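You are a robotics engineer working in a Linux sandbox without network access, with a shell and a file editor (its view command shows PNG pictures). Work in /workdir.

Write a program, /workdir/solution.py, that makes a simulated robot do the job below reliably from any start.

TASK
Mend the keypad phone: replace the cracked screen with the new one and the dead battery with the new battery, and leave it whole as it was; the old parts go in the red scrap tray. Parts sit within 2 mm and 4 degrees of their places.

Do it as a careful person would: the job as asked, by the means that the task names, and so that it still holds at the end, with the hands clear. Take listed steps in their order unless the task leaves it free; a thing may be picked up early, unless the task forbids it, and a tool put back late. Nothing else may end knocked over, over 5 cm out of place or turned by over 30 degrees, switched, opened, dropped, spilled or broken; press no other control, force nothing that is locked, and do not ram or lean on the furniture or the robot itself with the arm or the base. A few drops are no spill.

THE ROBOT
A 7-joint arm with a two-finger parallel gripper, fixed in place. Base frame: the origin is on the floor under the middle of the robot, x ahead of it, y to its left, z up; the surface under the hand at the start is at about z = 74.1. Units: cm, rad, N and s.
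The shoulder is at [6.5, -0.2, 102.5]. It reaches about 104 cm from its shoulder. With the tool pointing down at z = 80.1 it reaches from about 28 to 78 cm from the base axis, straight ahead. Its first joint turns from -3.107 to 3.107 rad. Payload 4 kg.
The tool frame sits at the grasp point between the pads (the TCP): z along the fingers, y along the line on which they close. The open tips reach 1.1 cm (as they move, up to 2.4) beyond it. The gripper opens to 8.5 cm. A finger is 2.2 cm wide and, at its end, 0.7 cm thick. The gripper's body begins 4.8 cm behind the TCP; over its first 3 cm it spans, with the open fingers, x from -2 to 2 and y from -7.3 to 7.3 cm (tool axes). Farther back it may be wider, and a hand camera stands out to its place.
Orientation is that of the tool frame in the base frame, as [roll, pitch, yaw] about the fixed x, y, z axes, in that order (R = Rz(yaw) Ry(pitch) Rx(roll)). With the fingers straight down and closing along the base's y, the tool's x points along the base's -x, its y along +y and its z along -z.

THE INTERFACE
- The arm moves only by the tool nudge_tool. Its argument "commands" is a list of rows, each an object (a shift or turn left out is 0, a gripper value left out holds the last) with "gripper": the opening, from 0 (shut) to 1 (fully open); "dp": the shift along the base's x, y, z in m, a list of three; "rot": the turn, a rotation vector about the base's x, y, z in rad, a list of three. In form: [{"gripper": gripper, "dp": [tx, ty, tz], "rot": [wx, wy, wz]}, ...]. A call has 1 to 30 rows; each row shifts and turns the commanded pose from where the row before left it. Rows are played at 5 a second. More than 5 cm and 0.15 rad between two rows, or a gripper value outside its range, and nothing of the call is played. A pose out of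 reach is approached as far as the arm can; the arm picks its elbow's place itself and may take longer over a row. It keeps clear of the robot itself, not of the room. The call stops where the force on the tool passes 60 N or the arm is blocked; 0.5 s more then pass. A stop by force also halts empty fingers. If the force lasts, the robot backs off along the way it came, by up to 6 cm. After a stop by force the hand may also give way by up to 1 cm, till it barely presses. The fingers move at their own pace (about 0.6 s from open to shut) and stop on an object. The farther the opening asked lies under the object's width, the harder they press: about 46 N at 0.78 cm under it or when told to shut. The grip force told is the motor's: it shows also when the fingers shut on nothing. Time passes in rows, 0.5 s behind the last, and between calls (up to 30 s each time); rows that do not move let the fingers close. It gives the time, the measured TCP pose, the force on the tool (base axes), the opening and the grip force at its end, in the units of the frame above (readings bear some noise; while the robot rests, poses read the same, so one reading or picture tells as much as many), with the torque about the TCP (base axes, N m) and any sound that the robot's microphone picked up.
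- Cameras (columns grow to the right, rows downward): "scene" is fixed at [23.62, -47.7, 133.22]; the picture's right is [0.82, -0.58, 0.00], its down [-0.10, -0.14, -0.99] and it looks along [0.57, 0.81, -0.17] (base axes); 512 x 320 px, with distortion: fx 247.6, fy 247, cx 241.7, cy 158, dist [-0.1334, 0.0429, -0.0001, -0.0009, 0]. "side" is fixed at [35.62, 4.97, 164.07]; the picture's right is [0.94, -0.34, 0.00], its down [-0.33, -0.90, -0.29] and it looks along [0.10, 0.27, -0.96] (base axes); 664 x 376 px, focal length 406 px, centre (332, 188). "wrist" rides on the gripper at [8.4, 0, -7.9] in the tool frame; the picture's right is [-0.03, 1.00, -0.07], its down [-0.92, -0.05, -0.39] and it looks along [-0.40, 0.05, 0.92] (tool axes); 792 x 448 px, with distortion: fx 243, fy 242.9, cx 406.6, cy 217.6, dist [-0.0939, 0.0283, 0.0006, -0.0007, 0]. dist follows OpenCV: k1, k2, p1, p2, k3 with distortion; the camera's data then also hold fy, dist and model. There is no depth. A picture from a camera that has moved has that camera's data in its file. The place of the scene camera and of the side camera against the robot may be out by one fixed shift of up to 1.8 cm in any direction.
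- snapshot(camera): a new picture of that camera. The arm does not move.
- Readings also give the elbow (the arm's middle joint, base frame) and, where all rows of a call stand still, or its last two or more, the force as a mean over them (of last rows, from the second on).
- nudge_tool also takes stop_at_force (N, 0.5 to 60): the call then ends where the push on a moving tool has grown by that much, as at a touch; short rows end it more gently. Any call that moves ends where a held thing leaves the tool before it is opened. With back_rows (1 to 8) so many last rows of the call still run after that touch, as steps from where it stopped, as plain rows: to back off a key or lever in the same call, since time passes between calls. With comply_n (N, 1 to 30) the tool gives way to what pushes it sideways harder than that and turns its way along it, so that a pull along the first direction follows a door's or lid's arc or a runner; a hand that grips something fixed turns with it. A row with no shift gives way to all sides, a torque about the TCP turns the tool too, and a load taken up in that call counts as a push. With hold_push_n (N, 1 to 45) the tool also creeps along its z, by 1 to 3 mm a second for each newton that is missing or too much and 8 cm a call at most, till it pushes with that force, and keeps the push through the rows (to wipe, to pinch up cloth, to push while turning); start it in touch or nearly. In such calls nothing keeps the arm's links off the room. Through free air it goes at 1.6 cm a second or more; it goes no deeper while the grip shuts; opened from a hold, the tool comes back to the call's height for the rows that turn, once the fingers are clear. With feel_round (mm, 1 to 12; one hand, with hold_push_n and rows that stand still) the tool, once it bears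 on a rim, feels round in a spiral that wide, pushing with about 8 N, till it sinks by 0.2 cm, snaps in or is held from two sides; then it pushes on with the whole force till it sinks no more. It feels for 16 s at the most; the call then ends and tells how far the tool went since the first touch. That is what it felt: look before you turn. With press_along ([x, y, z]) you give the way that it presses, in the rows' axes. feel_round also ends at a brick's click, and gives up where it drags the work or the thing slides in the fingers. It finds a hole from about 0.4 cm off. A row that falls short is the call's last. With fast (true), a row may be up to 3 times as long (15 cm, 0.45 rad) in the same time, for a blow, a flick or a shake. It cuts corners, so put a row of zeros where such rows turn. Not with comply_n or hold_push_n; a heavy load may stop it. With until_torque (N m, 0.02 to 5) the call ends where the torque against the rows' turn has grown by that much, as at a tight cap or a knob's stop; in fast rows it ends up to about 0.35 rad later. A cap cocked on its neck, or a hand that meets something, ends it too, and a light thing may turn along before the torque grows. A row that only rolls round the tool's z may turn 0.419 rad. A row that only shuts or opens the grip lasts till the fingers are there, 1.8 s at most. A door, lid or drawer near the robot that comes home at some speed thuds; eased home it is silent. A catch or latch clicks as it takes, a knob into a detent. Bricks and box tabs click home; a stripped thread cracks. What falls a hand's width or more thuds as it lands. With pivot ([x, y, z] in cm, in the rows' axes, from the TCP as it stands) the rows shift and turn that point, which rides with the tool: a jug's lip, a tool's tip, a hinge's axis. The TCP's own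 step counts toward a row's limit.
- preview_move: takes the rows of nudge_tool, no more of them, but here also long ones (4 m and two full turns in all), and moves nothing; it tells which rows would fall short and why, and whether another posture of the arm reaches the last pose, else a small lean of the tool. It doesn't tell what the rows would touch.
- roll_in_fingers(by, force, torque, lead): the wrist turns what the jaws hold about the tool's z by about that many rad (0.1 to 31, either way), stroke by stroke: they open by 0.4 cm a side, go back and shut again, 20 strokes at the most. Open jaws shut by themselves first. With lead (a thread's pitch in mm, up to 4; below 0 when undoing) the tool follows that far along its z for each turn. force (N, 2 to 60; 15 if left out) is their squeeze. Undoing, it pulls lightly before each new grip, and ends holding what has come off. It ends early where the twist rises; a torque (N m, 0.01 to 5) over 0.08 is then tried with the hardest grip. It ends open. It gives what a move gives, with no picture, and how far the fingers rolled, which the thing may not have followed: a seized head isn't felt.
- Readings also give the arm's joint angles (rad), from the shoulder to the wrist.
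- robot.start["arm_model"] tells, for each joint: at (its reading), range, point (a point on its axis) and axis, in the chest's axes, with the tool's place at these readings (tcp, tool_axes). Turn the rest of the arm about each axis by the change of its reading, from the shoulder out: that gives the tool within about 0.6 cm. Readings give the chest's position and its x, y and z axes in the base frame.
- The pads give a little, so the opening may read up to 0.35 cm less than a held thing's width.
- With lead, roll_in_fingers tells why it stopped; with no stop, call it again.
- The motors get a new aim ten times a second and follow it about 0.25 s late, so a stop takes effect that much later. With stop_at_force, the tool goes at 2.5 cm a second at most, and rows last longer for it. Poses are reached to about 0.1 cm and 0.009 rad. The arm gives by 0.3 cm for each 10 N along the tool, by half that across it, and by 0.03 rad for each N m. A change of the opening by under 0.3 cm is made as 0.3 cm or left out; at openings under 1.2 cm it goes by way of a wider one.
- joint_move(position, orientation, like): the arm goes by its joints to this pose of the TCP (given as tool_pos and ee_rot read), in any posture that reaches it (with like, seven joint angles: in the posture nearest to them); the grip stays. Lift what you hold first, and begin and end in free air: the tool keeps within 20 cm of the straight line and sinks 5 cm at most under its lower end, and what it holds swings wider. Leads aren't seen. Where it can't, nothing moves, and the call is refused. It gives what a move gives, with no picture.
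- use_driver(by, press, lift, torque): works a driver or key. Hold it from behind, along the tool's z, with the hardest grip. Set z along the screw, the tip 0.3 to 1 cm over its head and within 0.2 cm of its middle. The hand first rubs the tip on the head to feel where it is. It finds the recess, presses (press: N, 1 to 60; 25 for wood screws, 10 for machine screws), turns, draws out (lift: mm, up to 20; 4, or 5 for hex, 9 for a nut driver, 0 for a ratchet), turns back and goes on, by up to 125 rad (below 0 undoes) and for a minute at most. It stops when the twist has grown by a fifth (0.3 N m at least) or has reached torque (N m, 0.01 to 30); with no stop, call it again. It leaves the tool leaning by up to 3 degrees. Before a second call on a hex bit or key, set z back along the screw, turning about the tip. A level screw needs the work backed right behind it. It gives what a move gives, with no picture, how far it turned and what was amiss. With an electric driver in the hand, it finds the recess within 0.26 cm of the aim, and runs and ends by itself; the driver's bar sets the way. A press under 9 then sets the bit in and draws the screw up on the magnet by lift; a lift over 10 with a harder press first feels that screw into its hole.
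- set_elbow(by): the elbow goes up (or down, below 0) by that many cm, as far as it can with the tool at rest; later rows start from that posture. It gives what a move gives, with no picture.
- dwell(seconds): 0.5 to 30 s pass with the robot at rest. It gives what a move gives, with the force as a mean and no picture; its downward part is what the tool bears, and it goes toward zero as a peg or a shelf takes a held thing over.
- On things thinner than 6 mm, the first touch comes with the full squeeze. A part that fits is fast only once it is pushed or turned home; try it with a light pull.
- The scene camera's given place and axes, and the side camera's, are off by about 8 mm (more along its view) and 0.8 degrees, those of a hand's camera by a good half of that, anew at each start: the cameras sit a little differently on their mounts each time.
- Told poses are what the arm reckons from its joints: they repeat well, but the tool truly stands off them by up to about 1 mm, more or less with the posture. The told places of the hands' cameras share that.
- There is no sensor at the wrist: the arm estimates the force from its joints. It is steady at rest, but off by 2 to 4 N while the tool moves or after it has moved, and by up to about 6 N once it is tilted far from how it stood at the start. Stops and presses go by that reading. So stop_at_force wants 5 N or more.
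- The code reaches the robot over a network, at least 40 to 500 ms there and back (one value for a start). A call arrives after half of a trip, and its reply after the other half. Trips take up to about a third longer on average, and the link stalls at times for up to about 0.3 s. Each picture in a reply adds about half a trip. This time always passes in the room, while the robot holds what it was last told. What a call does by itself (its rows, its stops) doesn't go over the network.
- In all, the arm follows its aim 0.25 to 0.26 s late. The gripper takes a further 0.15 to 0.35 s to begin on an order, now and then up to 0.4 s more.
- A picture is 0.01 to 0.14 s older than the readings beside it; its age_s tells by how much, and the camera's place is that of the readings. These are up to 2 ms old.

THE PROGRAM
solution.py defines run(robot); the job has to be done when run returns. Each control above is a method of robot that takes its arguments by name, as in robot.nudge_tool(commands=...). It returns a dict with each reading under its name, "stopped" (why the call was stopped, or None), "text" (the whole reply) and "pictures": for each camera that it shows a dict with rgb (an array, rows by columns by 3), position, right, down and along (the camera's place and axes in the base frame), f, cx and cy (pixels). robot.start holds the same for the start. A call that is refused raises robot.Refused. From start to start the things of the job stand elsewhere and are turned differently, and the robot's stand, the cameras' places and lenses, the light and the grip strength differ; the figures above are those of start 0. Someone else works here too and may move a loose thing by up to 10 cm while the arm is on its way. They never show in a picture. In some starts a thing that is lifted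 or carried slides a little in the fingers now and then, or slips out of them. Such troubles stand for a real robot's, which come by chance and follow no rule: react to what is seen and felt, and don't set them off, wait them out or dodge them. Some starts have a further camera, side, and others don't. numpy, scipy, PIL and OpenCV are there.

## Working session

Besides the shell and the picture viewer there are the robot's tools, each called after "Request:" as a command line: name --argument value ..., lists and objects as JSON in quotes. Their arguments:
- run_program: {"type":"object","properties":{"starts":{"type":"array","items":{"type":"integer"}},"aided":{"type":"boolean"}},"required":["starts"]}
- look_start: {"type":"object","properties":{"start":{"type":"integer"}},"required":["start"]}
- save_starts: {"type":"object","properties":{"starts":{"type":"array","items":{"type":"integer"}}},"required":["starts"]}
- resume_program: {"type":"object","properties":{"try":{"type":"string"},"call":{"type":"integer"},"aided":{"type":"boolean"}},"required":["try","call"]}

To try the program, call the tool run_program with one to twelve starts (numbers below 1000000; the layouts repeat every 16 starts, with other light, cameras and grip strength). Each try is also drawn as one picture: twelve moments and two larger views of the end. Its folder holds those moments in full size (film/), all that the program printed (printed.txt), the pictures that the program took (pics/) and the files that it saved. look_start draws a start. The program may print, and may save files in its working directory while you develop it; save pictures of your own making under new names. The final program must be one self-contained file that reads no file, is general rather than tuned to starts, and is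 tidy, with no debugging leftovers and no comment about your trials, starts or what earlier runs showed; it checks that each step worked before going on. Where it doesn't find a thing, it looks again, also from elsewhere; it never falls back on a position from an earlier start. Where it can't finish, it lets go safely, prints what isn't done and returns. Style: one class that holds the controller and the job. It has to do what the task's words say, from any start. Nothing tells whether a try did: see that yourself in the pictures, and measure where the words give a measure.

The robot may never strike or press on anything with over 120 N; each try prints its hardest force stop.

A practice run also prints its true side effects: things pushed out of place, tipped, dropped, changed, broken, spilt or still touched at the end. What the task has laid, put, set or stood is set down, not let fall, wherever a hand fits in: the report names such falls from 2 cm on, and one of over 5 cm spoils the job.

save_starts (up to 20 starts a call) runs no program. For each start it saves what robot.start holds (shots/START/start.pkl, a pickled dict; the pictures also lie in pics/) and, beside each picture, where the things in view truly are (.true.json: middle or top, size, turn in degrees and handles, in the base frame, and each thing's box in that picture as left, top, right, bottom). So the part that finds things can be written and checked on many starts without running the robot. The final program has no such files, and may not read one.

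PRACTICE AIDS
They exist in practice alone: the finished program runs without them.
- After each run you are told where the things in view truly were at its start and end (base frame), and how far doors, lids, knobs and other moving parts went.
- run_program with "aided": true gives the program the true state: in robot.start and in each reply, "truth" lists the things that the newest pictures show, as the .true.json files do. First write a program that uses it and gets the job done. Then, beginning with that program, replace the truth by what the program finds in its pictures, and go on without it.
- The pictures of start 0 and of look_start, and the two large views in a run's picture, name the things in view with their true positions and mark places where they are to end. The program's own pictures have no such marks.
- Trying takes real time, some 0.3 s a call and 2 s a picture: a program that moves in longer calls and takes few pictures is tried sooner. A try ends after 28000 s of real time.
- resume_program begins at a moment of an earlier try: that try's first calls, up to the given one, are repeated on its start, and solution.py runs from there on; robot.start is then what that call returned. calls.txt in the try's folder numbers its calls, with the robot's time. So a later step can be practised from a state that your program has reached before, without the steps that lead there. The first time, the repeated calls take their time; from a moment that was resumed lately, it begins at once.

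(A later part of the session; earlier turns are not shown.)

```bash
cd /workdir; cut -c1-230 runs/012_start37/log.txt; echo; grep -v microphone runs/012_start32/log.txt | grep -E 'held|peck|inspect|touch' | cut -c1-200;  grep microphone runs/012_start32/log.txt | head -3; echo;  grep -E 'held|peck|inspect|touch' runs/012_start35/log.txt | cut -c1-170; du -sh runs/012*
```

```text
  34    44 touch_cover dz -0.075 [-0.9, -1.8, 4.1]
  35    45 calibrate True scale 1.084 [-0.139  0.296  0.713  0.001  0.013 -0.   ] [44.765 41.72  77.429  0.     0.     0.783] f 225.8 {'name': 'front cover', 'centre': [44.8, 41.7, 78.4], 'size': [6.0, 13.8, 1.9], 'yaw': -45.0, 't
  56    66 inspect cover True views [10, 11, 12] first 0.81 best 0.81 seat [ 0.016 -0.003 -0.021 -0.01   0.003 -0.001] h 3.42 moved [ 0.016 -0.003 -0.021] true [-0.026  0.038 -0.054]
  56    66 grasp cover [-0.    0.    2.35 -0.   -0.    0.  ] goal [  0.    -12.     -3.438   0.      0.     -0.2  ]
  69    80 pick cover True view 13 gap-w -0.04 ff 41.9 lag -0.03 [-2.6, 0.0, -1.1] [0.885, 0.867, 0.117, 1.356, -0.105, 0.929, 0.037]
  70    82 heard pop [-1.2, -0.6, 1.1]
  74    86 held cover view 14 first 0.92 [-0.031  0.018  0.002  0.     0.002 -0.   ] best 0.92 [-0.031  0.018  0.002  0.     0.002 -0.   ] gap-w -0.04
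  80    93 set_down cover [ 0.073 -0.054 -0.012 -0.004  0.002  0.002] [-0.7, 0.2, 4.6]
  94   104 inspect cover True views [15, 16, 17] first 0.85 best 0.85 out [ -0.069 -12.017  -3.423   0.      0.     -0.198] h 0.02 moved [-0.138  0.024  0.027] true [-0.004 -0.044 -0.056]
 103   111 inspect cracked screen True views [18, 19, 20] first 0.95 best 0.95 seat [-0.013 -0.01   0.008  0.002 -0.005  0.001] h 4.53 moved [-0.013 -0.01   0.008] true [-0.002  0.03  -0.035]
 118   128 grasp cracked screen [-0.    -0.     2.321 -0.     0.    -0.   ] goal [-3.749 18.18  -3.038  0.     0.    -0.278]
 130   140 pick cracked screen True view 26 gap-w -0.02 ff 41.9 lag -0.04 [-0.3, -1.8, 0.4] [0.96, 0.906, 0.284, 1.248, -0.262, 1.025, 0.14]
 135   145 held cracked screen view 27 first 0.84 [ 0.086 -0.018  0.093 -0.    -0.009 -0.   ] best 0.84 [ 0.086 -0.018  0.093 -0.    -0.009 -0.   ] gap-w -0.02
 141   152 set_down cracked screen [ 0.051 -0.017  0.03   0.002  0.002  0.004] [-0.1, -1.5, 5.6]
 155   164 inspect cracked screen True views [28, 29, 30] first 0.96 best 0.96 out [-6.217 18.138 -4.117  0.     0.    -0.279] h 0.41 moved [-0.058 -0.028 -0.025] true [-0.003  0.013 -0.06 ]
 167   175 inspect cover True views [32, 33, 34] first 0.86 best 0.86 out [ -0.066 -12.008  -3.46    0.      0.     -0.199] h -0.02 moved [ 0.001  0.009 -0.037] true [-0.008 -0.035 -0.093]
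 176   182 inspect board True views [35, 36, 37] first 0.83 best 0.85 seat [ 0.004 -0.053 -0.042  0.002  0.002 -0.   ] h 4.31 moved [ 0.004 -0.053 -0.042] true [ 0.006 -0.015 -0.216]
 176   182 grasp board [ 2.275  0.     1.74  -0.     0.     0.   ] goal [  6.042 -13.237  -1.585   0.      0.     -0.199]
 189   196 pick board True view 38 gap-w -0.02 ff 42.2 lag -0.00 [-3.9, -3.4, -0.5] [0.867, 0.908, 0.099, 1.253, -0.093, 0.991, 0.028]
 194   201 held board view 39 first 0.85 [-0.064 -0.029 -0.113  0.    -0.024  0.   ] best 0.86 [-0.093 -0.019  0.028  0.     0.022  0.   ] gap-w -0.02
 198   206 set_down board [ 0.013 -0.038 -0.013 -0.002  0.002  0.003] [-2.0, -3.0, 0.9]
 212   220 inspect board True views [40, 41, 42] first 0.84 best 0.84 out [  6.054 -13.262  -2.534   0.      0.     -0.2  ] h 1.81 moved [ 0.004  0.016 -0.025] true [-0.087 -0.005 -0.208]
 221   228 inspect dead battery True views [43, 44, 45] first 0.94 best 0.94 seat [-0.013 -0.01  -0.061  0.001 -0.011 -0.001] h 3.38 moved [-0.013 -0.01  -0.061] true [-0.039  0.004 -0.098]
 224   232 grasp dead battery [-0.    -0.     2.503 -0.     0.    -0.   ] goal [-2.116 23.945 -3.038  0.     0.    -0.278]
 236   243 pick dead battery True view 47 gap-w -0.01 ff 41.9 lag 0.02 [-1.6, -1.2, 0.2] [0.883, 0.838, 0.112, 1.417, -0.106, 0.883, 0.042]
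 241   249 held dead battery view 48 first 0.82 [-0.122  0.054 -0.014 -0.     0.007 -0.   ] best 0.82 [-0.116  0.053 -0.006  0.     0.006  0.   ] gap-w -0.01
 247   256 set_down dead battery [ 0.054  0.025 -0.033  0.    -0.005  0.003] [-1.3, -1.4, 3.7]
 261   268 inspect dead battery True views [49, 50, 51] first 0.94 best 0.94 out [-1.3   23.972 -3.082  0.     0.    -0.276] h 0.36 moved [-0.089 -0.006 -0.011] true [-0.07  -0.007 -0.119]
 285   295 inspect new battery True views [57, 58, 59] first 0.92 best 0.92 out [ -1.605 -27.352  -2.639  -0.101  -0.248   0.185] h 0.80 moved [0.322 0.076 0.466] true [-0.072 -0.044 -0.092]
 285   295 grasp new battery [0.    0.    2.503 0.    0.    0.   ] goal [-0.845  0.     0.     0.     0.     0.   ]
 298   309 pick new battery True view 60 gap-w -0.01 ff 42.5 lag -0.02 [-1.9, -2.2, 0.4] [0.314, 0.827, -0.017, 1.609, -0.072, 0.445, 0.703]
 303   316 held new battery view 61 first 0.85 [-0.048 -0.021 -0.022 -0.     0.013  0.   ] best 0.85 [-0.048 -0.021 -0.022 -0.     0.013  0.   ] gap-w -0.01
 310   324   peck [-0.006  0.025  0.015  0.004 -0.006  0.001] [-1.5, -3.8, 4.0]
 310   324 insert new battery [0.892, 0.843, 0.131, 1.405, -0.129, 0.899, 0.061]
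 324   335 inspect new battery True views [62, 63, 64] first 0.94 best 0.94 seat [-0.    -0.001 -0.052 -0.003 -0.007 -0.   ] h 3.39 moved [ 0.005 -0.026 -0.067] true [-0.036 -0.078 -0.089]
 333   341 inspect board True views [65, 66, 67] first 0.84 best 0.84 out [  6.056 -13.265  -2.552   0.      0.     -0.2  ] h 1.80 moved [ 0.002 -0.002 -0.018] true [-0.084 -0.006 -0.226]
 333   341 grasp board [ 2.267  0.     1.839 -0.    -0.1    0.   ] goal [0.   0.   0.91 0.   0.   0.  ]
 346   356 pick board True view 68 gap-w -0.02 ff 41.6 lag 0.03 [-0.9, -2.1, -0.5] [0.756, 1.042, 0.347, 1.073, -0.365, 0.984, 0.182]
 351   362 held board view 69 first 0.79 [-0.048  0.007 -0.188  0.    -0.039 -0.   ] best 0.79 [-0.045  0.006 -0.183 -0.    -0.039 -0.   ] gap-w -0.02
 351   362 EVENT slid board [-0.05 -0.18 -0.04]
 358   369   peck [-0.013 -0.005 -0.035  0.002 -0.002  0.001] [-3.8, -3.1, 3.5]
 358   369 insert board [0.984, 0.878, 0.314, 1.344, -0.311, 0.904, 0.183]
 372   381 inspect board True views [70, 71, 72] first 0.84 best 0.86 seat [ 0.036 -0.026 -0.037  0.004 -0.003 -0.001] h 4.31 moved [ 0.049 -0.02  -0.002] true [ 0.009 -0.073 -0.211]
 372   381 inspect microphone True views [70, 71, 72] first 0.85 best 0.85 seat [ 0.177 -0.027  0.123 -0.075 -0.246  0.073] h 4.64 moved [ 0.177 -0.027  0.123] true [0.018 0.075 0.071]
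 372   381 grasp microphone [-0.921  0.     2.718  0.    -0.     0.   ] goal [-5.981  0.     1.084  0.     0.     0.   ]
 385   396 pick microphone True view 73 gap-w -0.01 ff 28.8 lag -0.00 [-3.8, 0.8, -0.3] [1.094, 0.627, 0.304, 1.927, -0.248, 0.379, 0.209]
 389   399 held microphone view 74 first 0.96 [-0.039 -0.001  0.027  0.     0.049  0.   ] best 0.96 [-0.289  0.008 -0.34   0.     0.061 -0.   ] gap-w -0.01
 396   406   peck [ 0.095  0.013  0.144 -0.002 -0.002 -0.   ] [-3.1, -1.3, 4.7]
 396   406 insert microphone [1.023, 0.728, 0.316, 1.635, -0.284, 0.822, 0.195]
 409   418 inspect microphone True views [75, 76, 77] first 0.48 best 0.86 seat [ 0.054  0.016  0.137 -0.101 -0.241  0.08 ] h 4.66 moved [-0.04   0.003 -0.007] true [-0.003  0.024  0.085]
 409   418 grasp microphone [-0.921  0.     2.718  0.    -0.     0.   ] goal [-5.981  0.     1.084  0.     0.     0.   ]
 419   429 pick microphone True view 78 gap-w -0.01 ff 42.4 lag 0.03 [-4.9, 0.2, 3.0] [1.152, 0.635, 0.36, 1.922, -0.255, 0.394, 0.204]
 423   432 held microphone view 79 first 0.95 [ 0.008 -0.04  -0.021 -0.    -0.     0.   ] best 0.95 [ 0.008 -0.04  -0.021 -0.    -0.     0.   ] gap-w -0.01
 425   435   peck [ 0.078  0.004  0.108  0.002 -0.005  0.004] [-1.0, -3.4, 6.4]
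 425   435 insert microphone [1.04, 0.73, 0.347, 1.641, -0.316, 0.824, 0.227]
 438   446 inspect microphone True views [80, 81, 82] first 0.44 best 0.86 seat [ 0.072 -0.076  0.105 -0.045 -0.244  0.05 ] h 4.63 moved [-0.007 -0.08  -0.003] true [ 0.084  0.061 -0.046]
 438   446 grasp microphone [-0.921  0.     2.718  0.    -0.     0.   ] goal [-5.981  0.     1.084  0.     0.     0.   ]
 449   458 pick microphone True view 83 gap-w 0.02 ff 26.9 lag -0.05 [-4.7, 2.5, -0.1] [1.087, 0.625, 0.325, 1.934, -0.368, 0.384, 0.319]
 453   461 held microphone view 84 first 0.97 [-0.028 -0.021 -0.005 -0.     0.008 -0.   ] best 0.97 [-0.028 -0.021 -0.005 -0.     0.008 -0.   ] gap-w 0.02
 460   468   peck [ 0.039  0.039  0.122  0.006 -0.002 -0.   ] [-3.5, -2.9, 4.7]
 460   468 insert microphone [0.984, 0.721, 0.258, 1.639, -0.241, 0.812, 0.164]
 473   479 inspect microphone True views [85, 86, 87] first 0.88 best 0.88 seat [ 0.025  0.067  0.079  0.121 -0.128 -0.165] h 4.60 moved [-0.015  0.027 -0.042] true [-0.007  0.022 -0.068]
 473   479 grasp microphone [-0.921 -0.     2.718  0.    -0.     0.   ] goal [-5.981  0.     1.084  0.     0.     0.   ]
 486   492 pick microphone True view 88 gap-w -0.01 ff 29.1 lag 0.05 [-2.2, -0.7, -0.1] [0.853, 0.653, 0.15, 1.805, -0.377, 0.593, 0.183]
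 490   495 held microphone view 89 first 0.98 [ 0.013  0.033  0.007 -0.     0.007 -0.   ] best 0.98 [-0.232  0.041 -0.332 -0.     0.058  0.   ] gap-w -0.01
 497   502   peck [-0.001  0.054  0.065 -0.004 -0.002  0.004] [-2.6, -2.6, 3.9]
 497   502 insert microphone [0.97, 0.717, 0.227, 1.639, -0.202, 0.806, 0.131]
 510   513 inspect microphone True views [90, 91, 92] first 0.87 best 0.87 seat [ 0.065 -0.007  0.052 -0.084 -0.093  0.066] h 4.57 moved [ 0.066 -0.06  -0.013] true [ 0.048  0.038 -0.093]
 510   513 inspect earpiece True views [90, 91, 92] first 0.89 best 0.89 seat [ 0.046 -0.07  -0.112 -0.016  0.018 -0.001] h 4.41 moved [ 0.046 -0.07  -0.112] true [ 0.04  -0.016 -0.155]
 510   513 inspect keypad True views [90, 91, 92] first 0.86 best 0.86 seat [ 0.035 -0.054 -0.027 -0.001 -0.    -0.001] h 4.50 moved [ 0.035 -0.054 -0.027] true [-0.044 -0.057 -0.27 ]
 531   538 inspect new screen True views [97, 98, 99] first 0.97 best 0.97 out [ -6.43  -19.57   -4.517   0.      0.      0.191] h 0.01 moved [ 0.007  0.025 -0.357] true [-0.047  0.044 -0.06 ]
 531   538 grasp new screen [0.    0.    2.321 0.    0.    0.   ] goal [ 2.449 -0.     1.084  0.     0.     0.   ]
 542   550 pick new screen True view 100 gap-w -0.02 ff 42.2 lag -0.03 [-0.8, -1.6, -0.6] [0.567, 0.897, 0.185, 1.438, -0.192, 0.824, 0.653]
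 547   558 held new screen view 101 first 0.87 [ 0.038 -0.004  0.082 -0.    -0.007  0.   ] best 0.87 [ 0.038 -0.004  0.082  0.    -0.007  0.   ] gap-w -0.02
 553   564   peck [ 0.022 -0.028 -0.016 -0.001 -0.002 -0.003] [-0.5, -2.4, 3.6]
 553   564 insert new screen [0.944, 0.904, 0.253, 1.248, -0.232, 1.016, 0.117]
 567   577 inspect new screen True views [102, 103, 104] first 0.95 best 0.95 seat [ 0.022  0.02   0.007 -0.    -0.005 -0.004] h 4.53 moved [-0.     0.047  0.023] true [ 0.001 -0.024 -0.036]
 576   583 inspect cover True views [105, 106, 107] first 0.85 best 0.85 out [ -0.057 -12.028  -3.46    0.      0.     -0.198] h -0.02 moved [ 0.013 -0.018  0.   ] true [ 0.012 -0.043 -0.093]
 576   583 grasp cover [-0.    0.    2.35  0.   -0.    0.  ] goal [0. 0. 0. 0. 0. 0.]
 584   593 pick cover True view 108 gap-w -0.04 ff 42.3 lag 0.01 [-2.0, 0.2, 0.6] [0.707, 0.93, 0.182, 1.354, -0.192, 0.871, 0.112]
 589   601 held cover view 109 first 0.91 [-0.004 -0.008  0.009  0.     0.01   0.   ] best 0.91 [-0.004 -0.008  0.009 -0.     0.01   0.   ] gap-w -0.04
 596   609   peck [ 0.014  0.003  0.06  -0.    -0.005 -0.001] [-2.0, -0.3, 7.0]
 597   610 heard snap [-2.3, -1.6, 7.6]
 597   610 insert cover [0.89, 0.862, 0.133, 1.367, -0.127, 0.916, 0.056]
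 611   621 inspect cover True views [110, 111, 112] first 0.80 best 0.80 seat [ 0.008 -0.017 -0.033 -0.002  0.003 -0.003] h 3.41 moved [ 0.007 -0.018  0.007] true [-0.016  0.017 -0.066]

  31    42 touch_cover dz -0.072 [-1.4, -0.9, 3.7]
  53    63 inspect cover True views [10, 11, 12] first 0.81 best 0.81 seat [ 0.001  0.013  0.016 -0.005 -0.004 -0.   ] h 3.43 moved [0.001 0.013 0.016] true [-0.018  0.097 -0.106]
  67    81 held cover view 14 first 0.91 [-0.039 -0.004 -0.007 -0.     0.01   0.   ] best 0.91 [-0.039 -0.004 -0.007 -0.     0.01  -0.   ] gap-w -0.04
  87   101 inspect cover True views [15, 16, 17] first 0.89 best 0.89 out [  7.952 -14.001  -3.396  -0.     -0.     -1.596] h 0.02 moved [-0.007 -0.048 -0.032] true [-0.016  0.05  -0.118]
  96   108 inspect cracked screen True views [18, 19, 20] first 0.94 best 0.94 seat [-0.011 -0.     0.034 -0.001 -0.001  0.001] h 4.43 moved [-0.011 -0.     0.034] true [ 0.035  0.075 -0.034]
 126   140 held cracked screen view 27 first 0.96 [0.089 0.024 0.062 0.    0.001 0.   ] best 0.96 [ 0.087  0.024  0.058 -0.     0.002 -0.   ] gap-w -0.04
 146   158 inspect cracked screen True views [28, 29, 30] first 0.97 best 0.97 out [-7.422 22.261 -3.992  0.     0.     0.819] h 0.41 moved [-0.04  -0.012 -0.036] true [-0.006  0.05  -0.06 ]
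 158   170 inspect cover True views [32, 33, 34] first 0.88 best 0.88 out [  7.938 -13.999  -3.383  -0.     -0.     -1.596] h 0.03 moved [-0.002 -0.014  0.012] true [-0.028  0.041 -0.105]
 167   176 inspect board True views [35, 36, 37] first 0.83 best 0.83 seat [-0.003  0.026 -0.025 -0.005 -0.001  0.   ] h 4.22 moved [-0.003  0.026 -0.025] true [-0.025  0.003 -0.193]
 185   197 held board view 39 first 0.91 [-0.093 -0.029 -0.001 -0.     0.024 -0.   ] best 0.91 [-0.093 -0.029 -0.001  0.     0.024  0.   ] gap-w -0.03
 207   218 inspect board True views [40, 41, 42] first 0.81 best 0.81 out [  7.765 -19.623  -2.741  -0.04   -0.066  -1.576] h 1.50 moved [-0.026 -0.023 -0.22 ] true [-0.015  0.006 -0.409]
 216   226 inspect dead battery True views [43, 44, 45] first 0.93 best 0.93 seat [-0.011 -0.018 -0.027 -0.003 -0.016  0.   ] h 3.39 moved [-0.011 -0.018 -0.027] true [-0.038  0.012 -0.106]
 236   247 held dead battery view 48 first 0.88 [ 0.028 -0.014  0.073  0.    -0.002  0.   ] best 0.88 [ 0.027 -0.014  0.072 -0.    -0.002  0.   ] gap-w -0.05
 256   265 inspect dead battery True views [49, 50, 51] first 0.94 best 0.94 out [-0.335 18.393 -3.08   0.     0.     0.821] h 0.34 moved [-0.087 -0.008 -0.091] true [-0.077 -0.    -0.159]
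 280   293 inspect new battery True views [57, 58, 59] first 0.95 best 0.95 out [ -6.652 -21.773  -2.657  -0.078  -0.302  -0.4  ] h 0.76 moved [0.445 0.017 0.346] true [-0.05   0.064 -0.155]
 294   310 held new battery view 61 first 0.82 [-0.097  0.015 -0.068 -0.     0.012 -0.   ] best 0.82 [-0.097  0.016 -0.069  0.     0.012 -0.   ] gap-w -0.00
 301   317   peck [-0.024  0.015  0.074  0.002 -0.004 -0.001] [-0.7, -4.7, 5.6]
 315   328 inspect new battery True views [62, 63, 64] first 0.93 best 0.93 seat [ 0.01   0.039 -0.014 -0.01  -0.013 -0.   ] h 3.40 moved [ 0.033  0.024 -0.088] true [-0.065  0.07  -0.093]
 324   336 inspect board True views [65, 66, 67] first 0.81 best 0.81 out [  7.764 -19.631  -2.775  -0.042  -0.059  -1.578] h 1.47 moved [ 0.006 -0.001 -0.034] true [-0.009 -0.001 -0.443]
 341   360 held board view 69 first 0.80 [-0.051  0.003 -0.073  0.     0.013  0.   ] best 0.86 [-0.039  0.009  0.191 -0.     0.078 -0.   ] gap-w -0.06
 348   367   peck [-0.037  0.     0.013  0.006  0.003 -0.002] [0.7, -1.8, 3.1]
 362   377 inspect board True views [70, 71, 72] first 0.83 best 0.84 seat [-0.032  0.008 -0.004  0.001 -0.001 -0.006] h 4.24 moved [ 0.005  0.008 -0.017] true [-0.033  0.07  -0.172]
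 362   377 inspect microphone False views [70, 71, 72] first 0.61 best 0.63
 362   377 EVENT miss microphone
 374   391 inspect microphone False views [70, 71, 72] first 0.09 best 0.56

  36    46 touch_cover dz -0.149 [-1.9, -1.5, 6.7]
  58    65 inspect cover True views [11, 12, 13] first 0.84 best 0.84 seat [ 0.    -0.     0.011 -0.001 -0.001 -0.   ] h 3.42 moved [ 0.    -0.     0.011] true [-0.023  0
  76    85 held cover view 15 first 0.87 [-0.029  0.035  0.01  -0.     0.011  0.   ] best 0.87 [-0.029  0.035  0.01   0.     0.011 -0.   ] gap-w -0.02
  96   105 inspect cover True views [16, 17, 18] first 0.79 best 0.79 out [ -0.047 -12.96   -3.39    0.      0.      0.001] h 0.02 moved [-0.046  0.053 -0.   ] true [-0.0
 105   113 inspect cracked screen True views [19, 20, 21] first 0.94 best 0.94 seat [ 0.017 -0.001  0.026 -0.006  0.002  0.001] h 4.38 moved [ 0.017 -0.001  0.026] true [
 137   149 held cracked screen view 28 first 0.95 [-0.009  0.054  0.059  0.    -0.006  0.   ] best 0.95 [-0.009  0.054  0.059  0.    -0.006 -0.   ] gap-w -0.02
 156   169 inspect cracked screen True views [29, 30, 31] first 0.96 best 0.96 out [-11.077  32.217  -3.885   0.      0.      0.03 ] h 0.47 moved [-0.052  0.008 -0.012] t
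 168   179 inspect cover True views [33, 34, 35] first 0.78 best 0.78 out [ -0.039 -12.959  -3.393   0.      0.      0.001] h 0.02 moved [ 0.007  0.001 -0.003] true [-0.0
 177   188 inspect board True views [36, 37, 38] first 0.67 best 0.69 seat [ 0.     0.038 -0.097 -0.011 -0.011 -0.001] h 4.11 moved [ 0.     0.038 -0.097] true [-0.045  0
 195   209 held board view 40 first 0.86 [-0.072  0.024  0.042  0.     0.011  0.   ] best 0.86 [-0.072  0.024  0.042  0.     0.011 -0.   ] gap-w -0.03
 217   230 inspect board True views [41, 42, 43] first 0.73 best 0.73 out [  5.51  -12.967  -2.58    0.      0.     -0.   ] h 1.63 moved [ 0.017  0.001 -0.016] true [-0.0
 226   239 inspect dead battery True views [44, 45, 46] first 0.91 best 0.91 seat [ 0.017  0.004 -0.03  -0.011 -0.016 -0.   ] h 3.38 moved [ 0.017  0.004 -0.03 ] true [-0
 246   262 held dead battery view 49 first 0.66 [ 0.078  0.072  0.159  0.    -0.007  0.   ] best 0.66 [ 0.088  0.078  0.169 -0.    -0.008 -0.   ] gap-w -0.04
 266   282 inspect dead battery True views [50, 51, 52] first 0.90 best 0.90 out [-8.12  26.069 -3.02   0.     0.     0.042] h 0.39 moved [-0.173 -0.098 -0.078] true [-0.
 290   308 inspect new battery True views [58, 59, 60] first 0.94 best 0.94 out [  5.078 -31.797  -2.389  -0.256   0.251  -0.085] h 1.02 moved [-0.059 -0.149  0.58 ] true
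 308   329 held new battery view 62 first 0.83 [-0.008  0.01   0.007  0.    -0.008 -0.   ] best 0.84 [-0.004  0.01   0.012 -0.    -0.008 -0.   ] gap-w 0.00
 312   334   peck [ 0.009  0.014 -0.008 -0.002  0.003 -0.   ] [-0.1, -1.2, 3.6]
 326   346 inspect new battery True views [63, 64, 65] first 0.89 best 0.89 seat [ 0.022 -0.002 -0.049 -0.011 -0.01  -0.   ] h 3.36 moved [ 0.013 -0.016 -0.041] true [-0.
 335   353 inspect board True views [66, 67, 68] first 0.73 best 0.73 out [  5.527 -12.959  -2.596   0.      0.     -0.   ] h 1.61 moved [ 0.017  0.007 -0.016] true [-0.0
 353   375 held board view 70 first 0.77 [-0.147  0.052 -0.08   0.    -0.    -0.   ] best 0.78 [-0.145  0.052 -0.077  0.    -0.    -0.   ] gap-w -0.03
 360   382   peck [-0.051  0.007 -0.103  0.002 -0.002 -0.004] [-3.1, -2.3, 1.1]
 374   395 inspect board True views [71, 72, 73] first 0.68 best 0.68 seat [ 0.045 -0.038 -0.018 -0.007  0.005  0.002] h 4.19 moved [ 0.096 -0.045  0.085] true [-0.063  0
 374   395 inspect microphone True views [71, 72, 73] first 0.88 best 0.88 seat [ 0.061 -0.063  0.05  -0.098 -0.06   0.041] h 4.41 moved [ 0.061 -0.063  0.05 ] true [ 0.0
 374   395 inspect earpiece True views [71, 72, 73] first 0.82 best 0.82 seat [-0.037  0.006 -0.042  0.058  0.171  0.026] h 4.32 moved [-0.037  0.006 -0.042] true [-0.05 
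 374   395 inspect keypad True views [71, 72, 73] first 0.85 best 0.85 seat [ 0.048 -0.021  0.008  0.002 -0.003  0.018] h 4.37 moved [ 0.048 -0.021  0.008] true [-0.033  
 395   423 inspect new screen True views [78, 79, 80] first 0.97 best 0.97 out [  2.815 -23.713  -4.291   0.      0.     -0.071] h 0.07 moved [ 0.063  0.017 -0.355] true 
 413   445 held new screen view 82 first 0.84 [ 0.069  0.023  0.097  0.    -0.009  0.   ] best 0.84 [ 0.069  0.023  0.097  0.    -0.009  0.   ] gap-w -0.02
 420   453   peck [ 0.041  0.004 -0.021  0.    -0.002 -0.003] [-0.6, 0.6, 2.1]
 434   466 inspect new screen True views [83, 84, 85] first 0.93 best 0.93 seat [ 0.034  0.004  0.026 -0.007  0.001 -0.001] h 4.38 moved [-0.008  0.001  0.047] true [-0.0
 443   472 inspect cover True views [86, 87, 88] first 0.79 best 0.79 out [ -0.037 -12.94   -3.432   0.      0.      0.001] h -0.02 moved [ 0.002  0.018 -0.039] true [-0.
 461   494 held cover view 90 first 0.90 [-0.056  0.026  0.053  0.     0.016 -0.   ] best 0.90 [-0.056  0.026  0.052  0.     0.016 -0.   ] gap-w -0.04
 468   502   peck [ 0.048  0.004  0.068 -0.002  0.002  0.   ] [-0.5, 0.6, 2.5]
 485   517 inspect cover True views [91, 92, 93] first 0.86 best 0.86 seat [ 0.011  0.005 -0.019 -0.002 -0.     0.   ] h 3.39 moved [-0.012  0.033  0.033] true [-0.017  0
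98M	runs/012_start32
81M	runs/012_start35
108M	runs/012_start37
```

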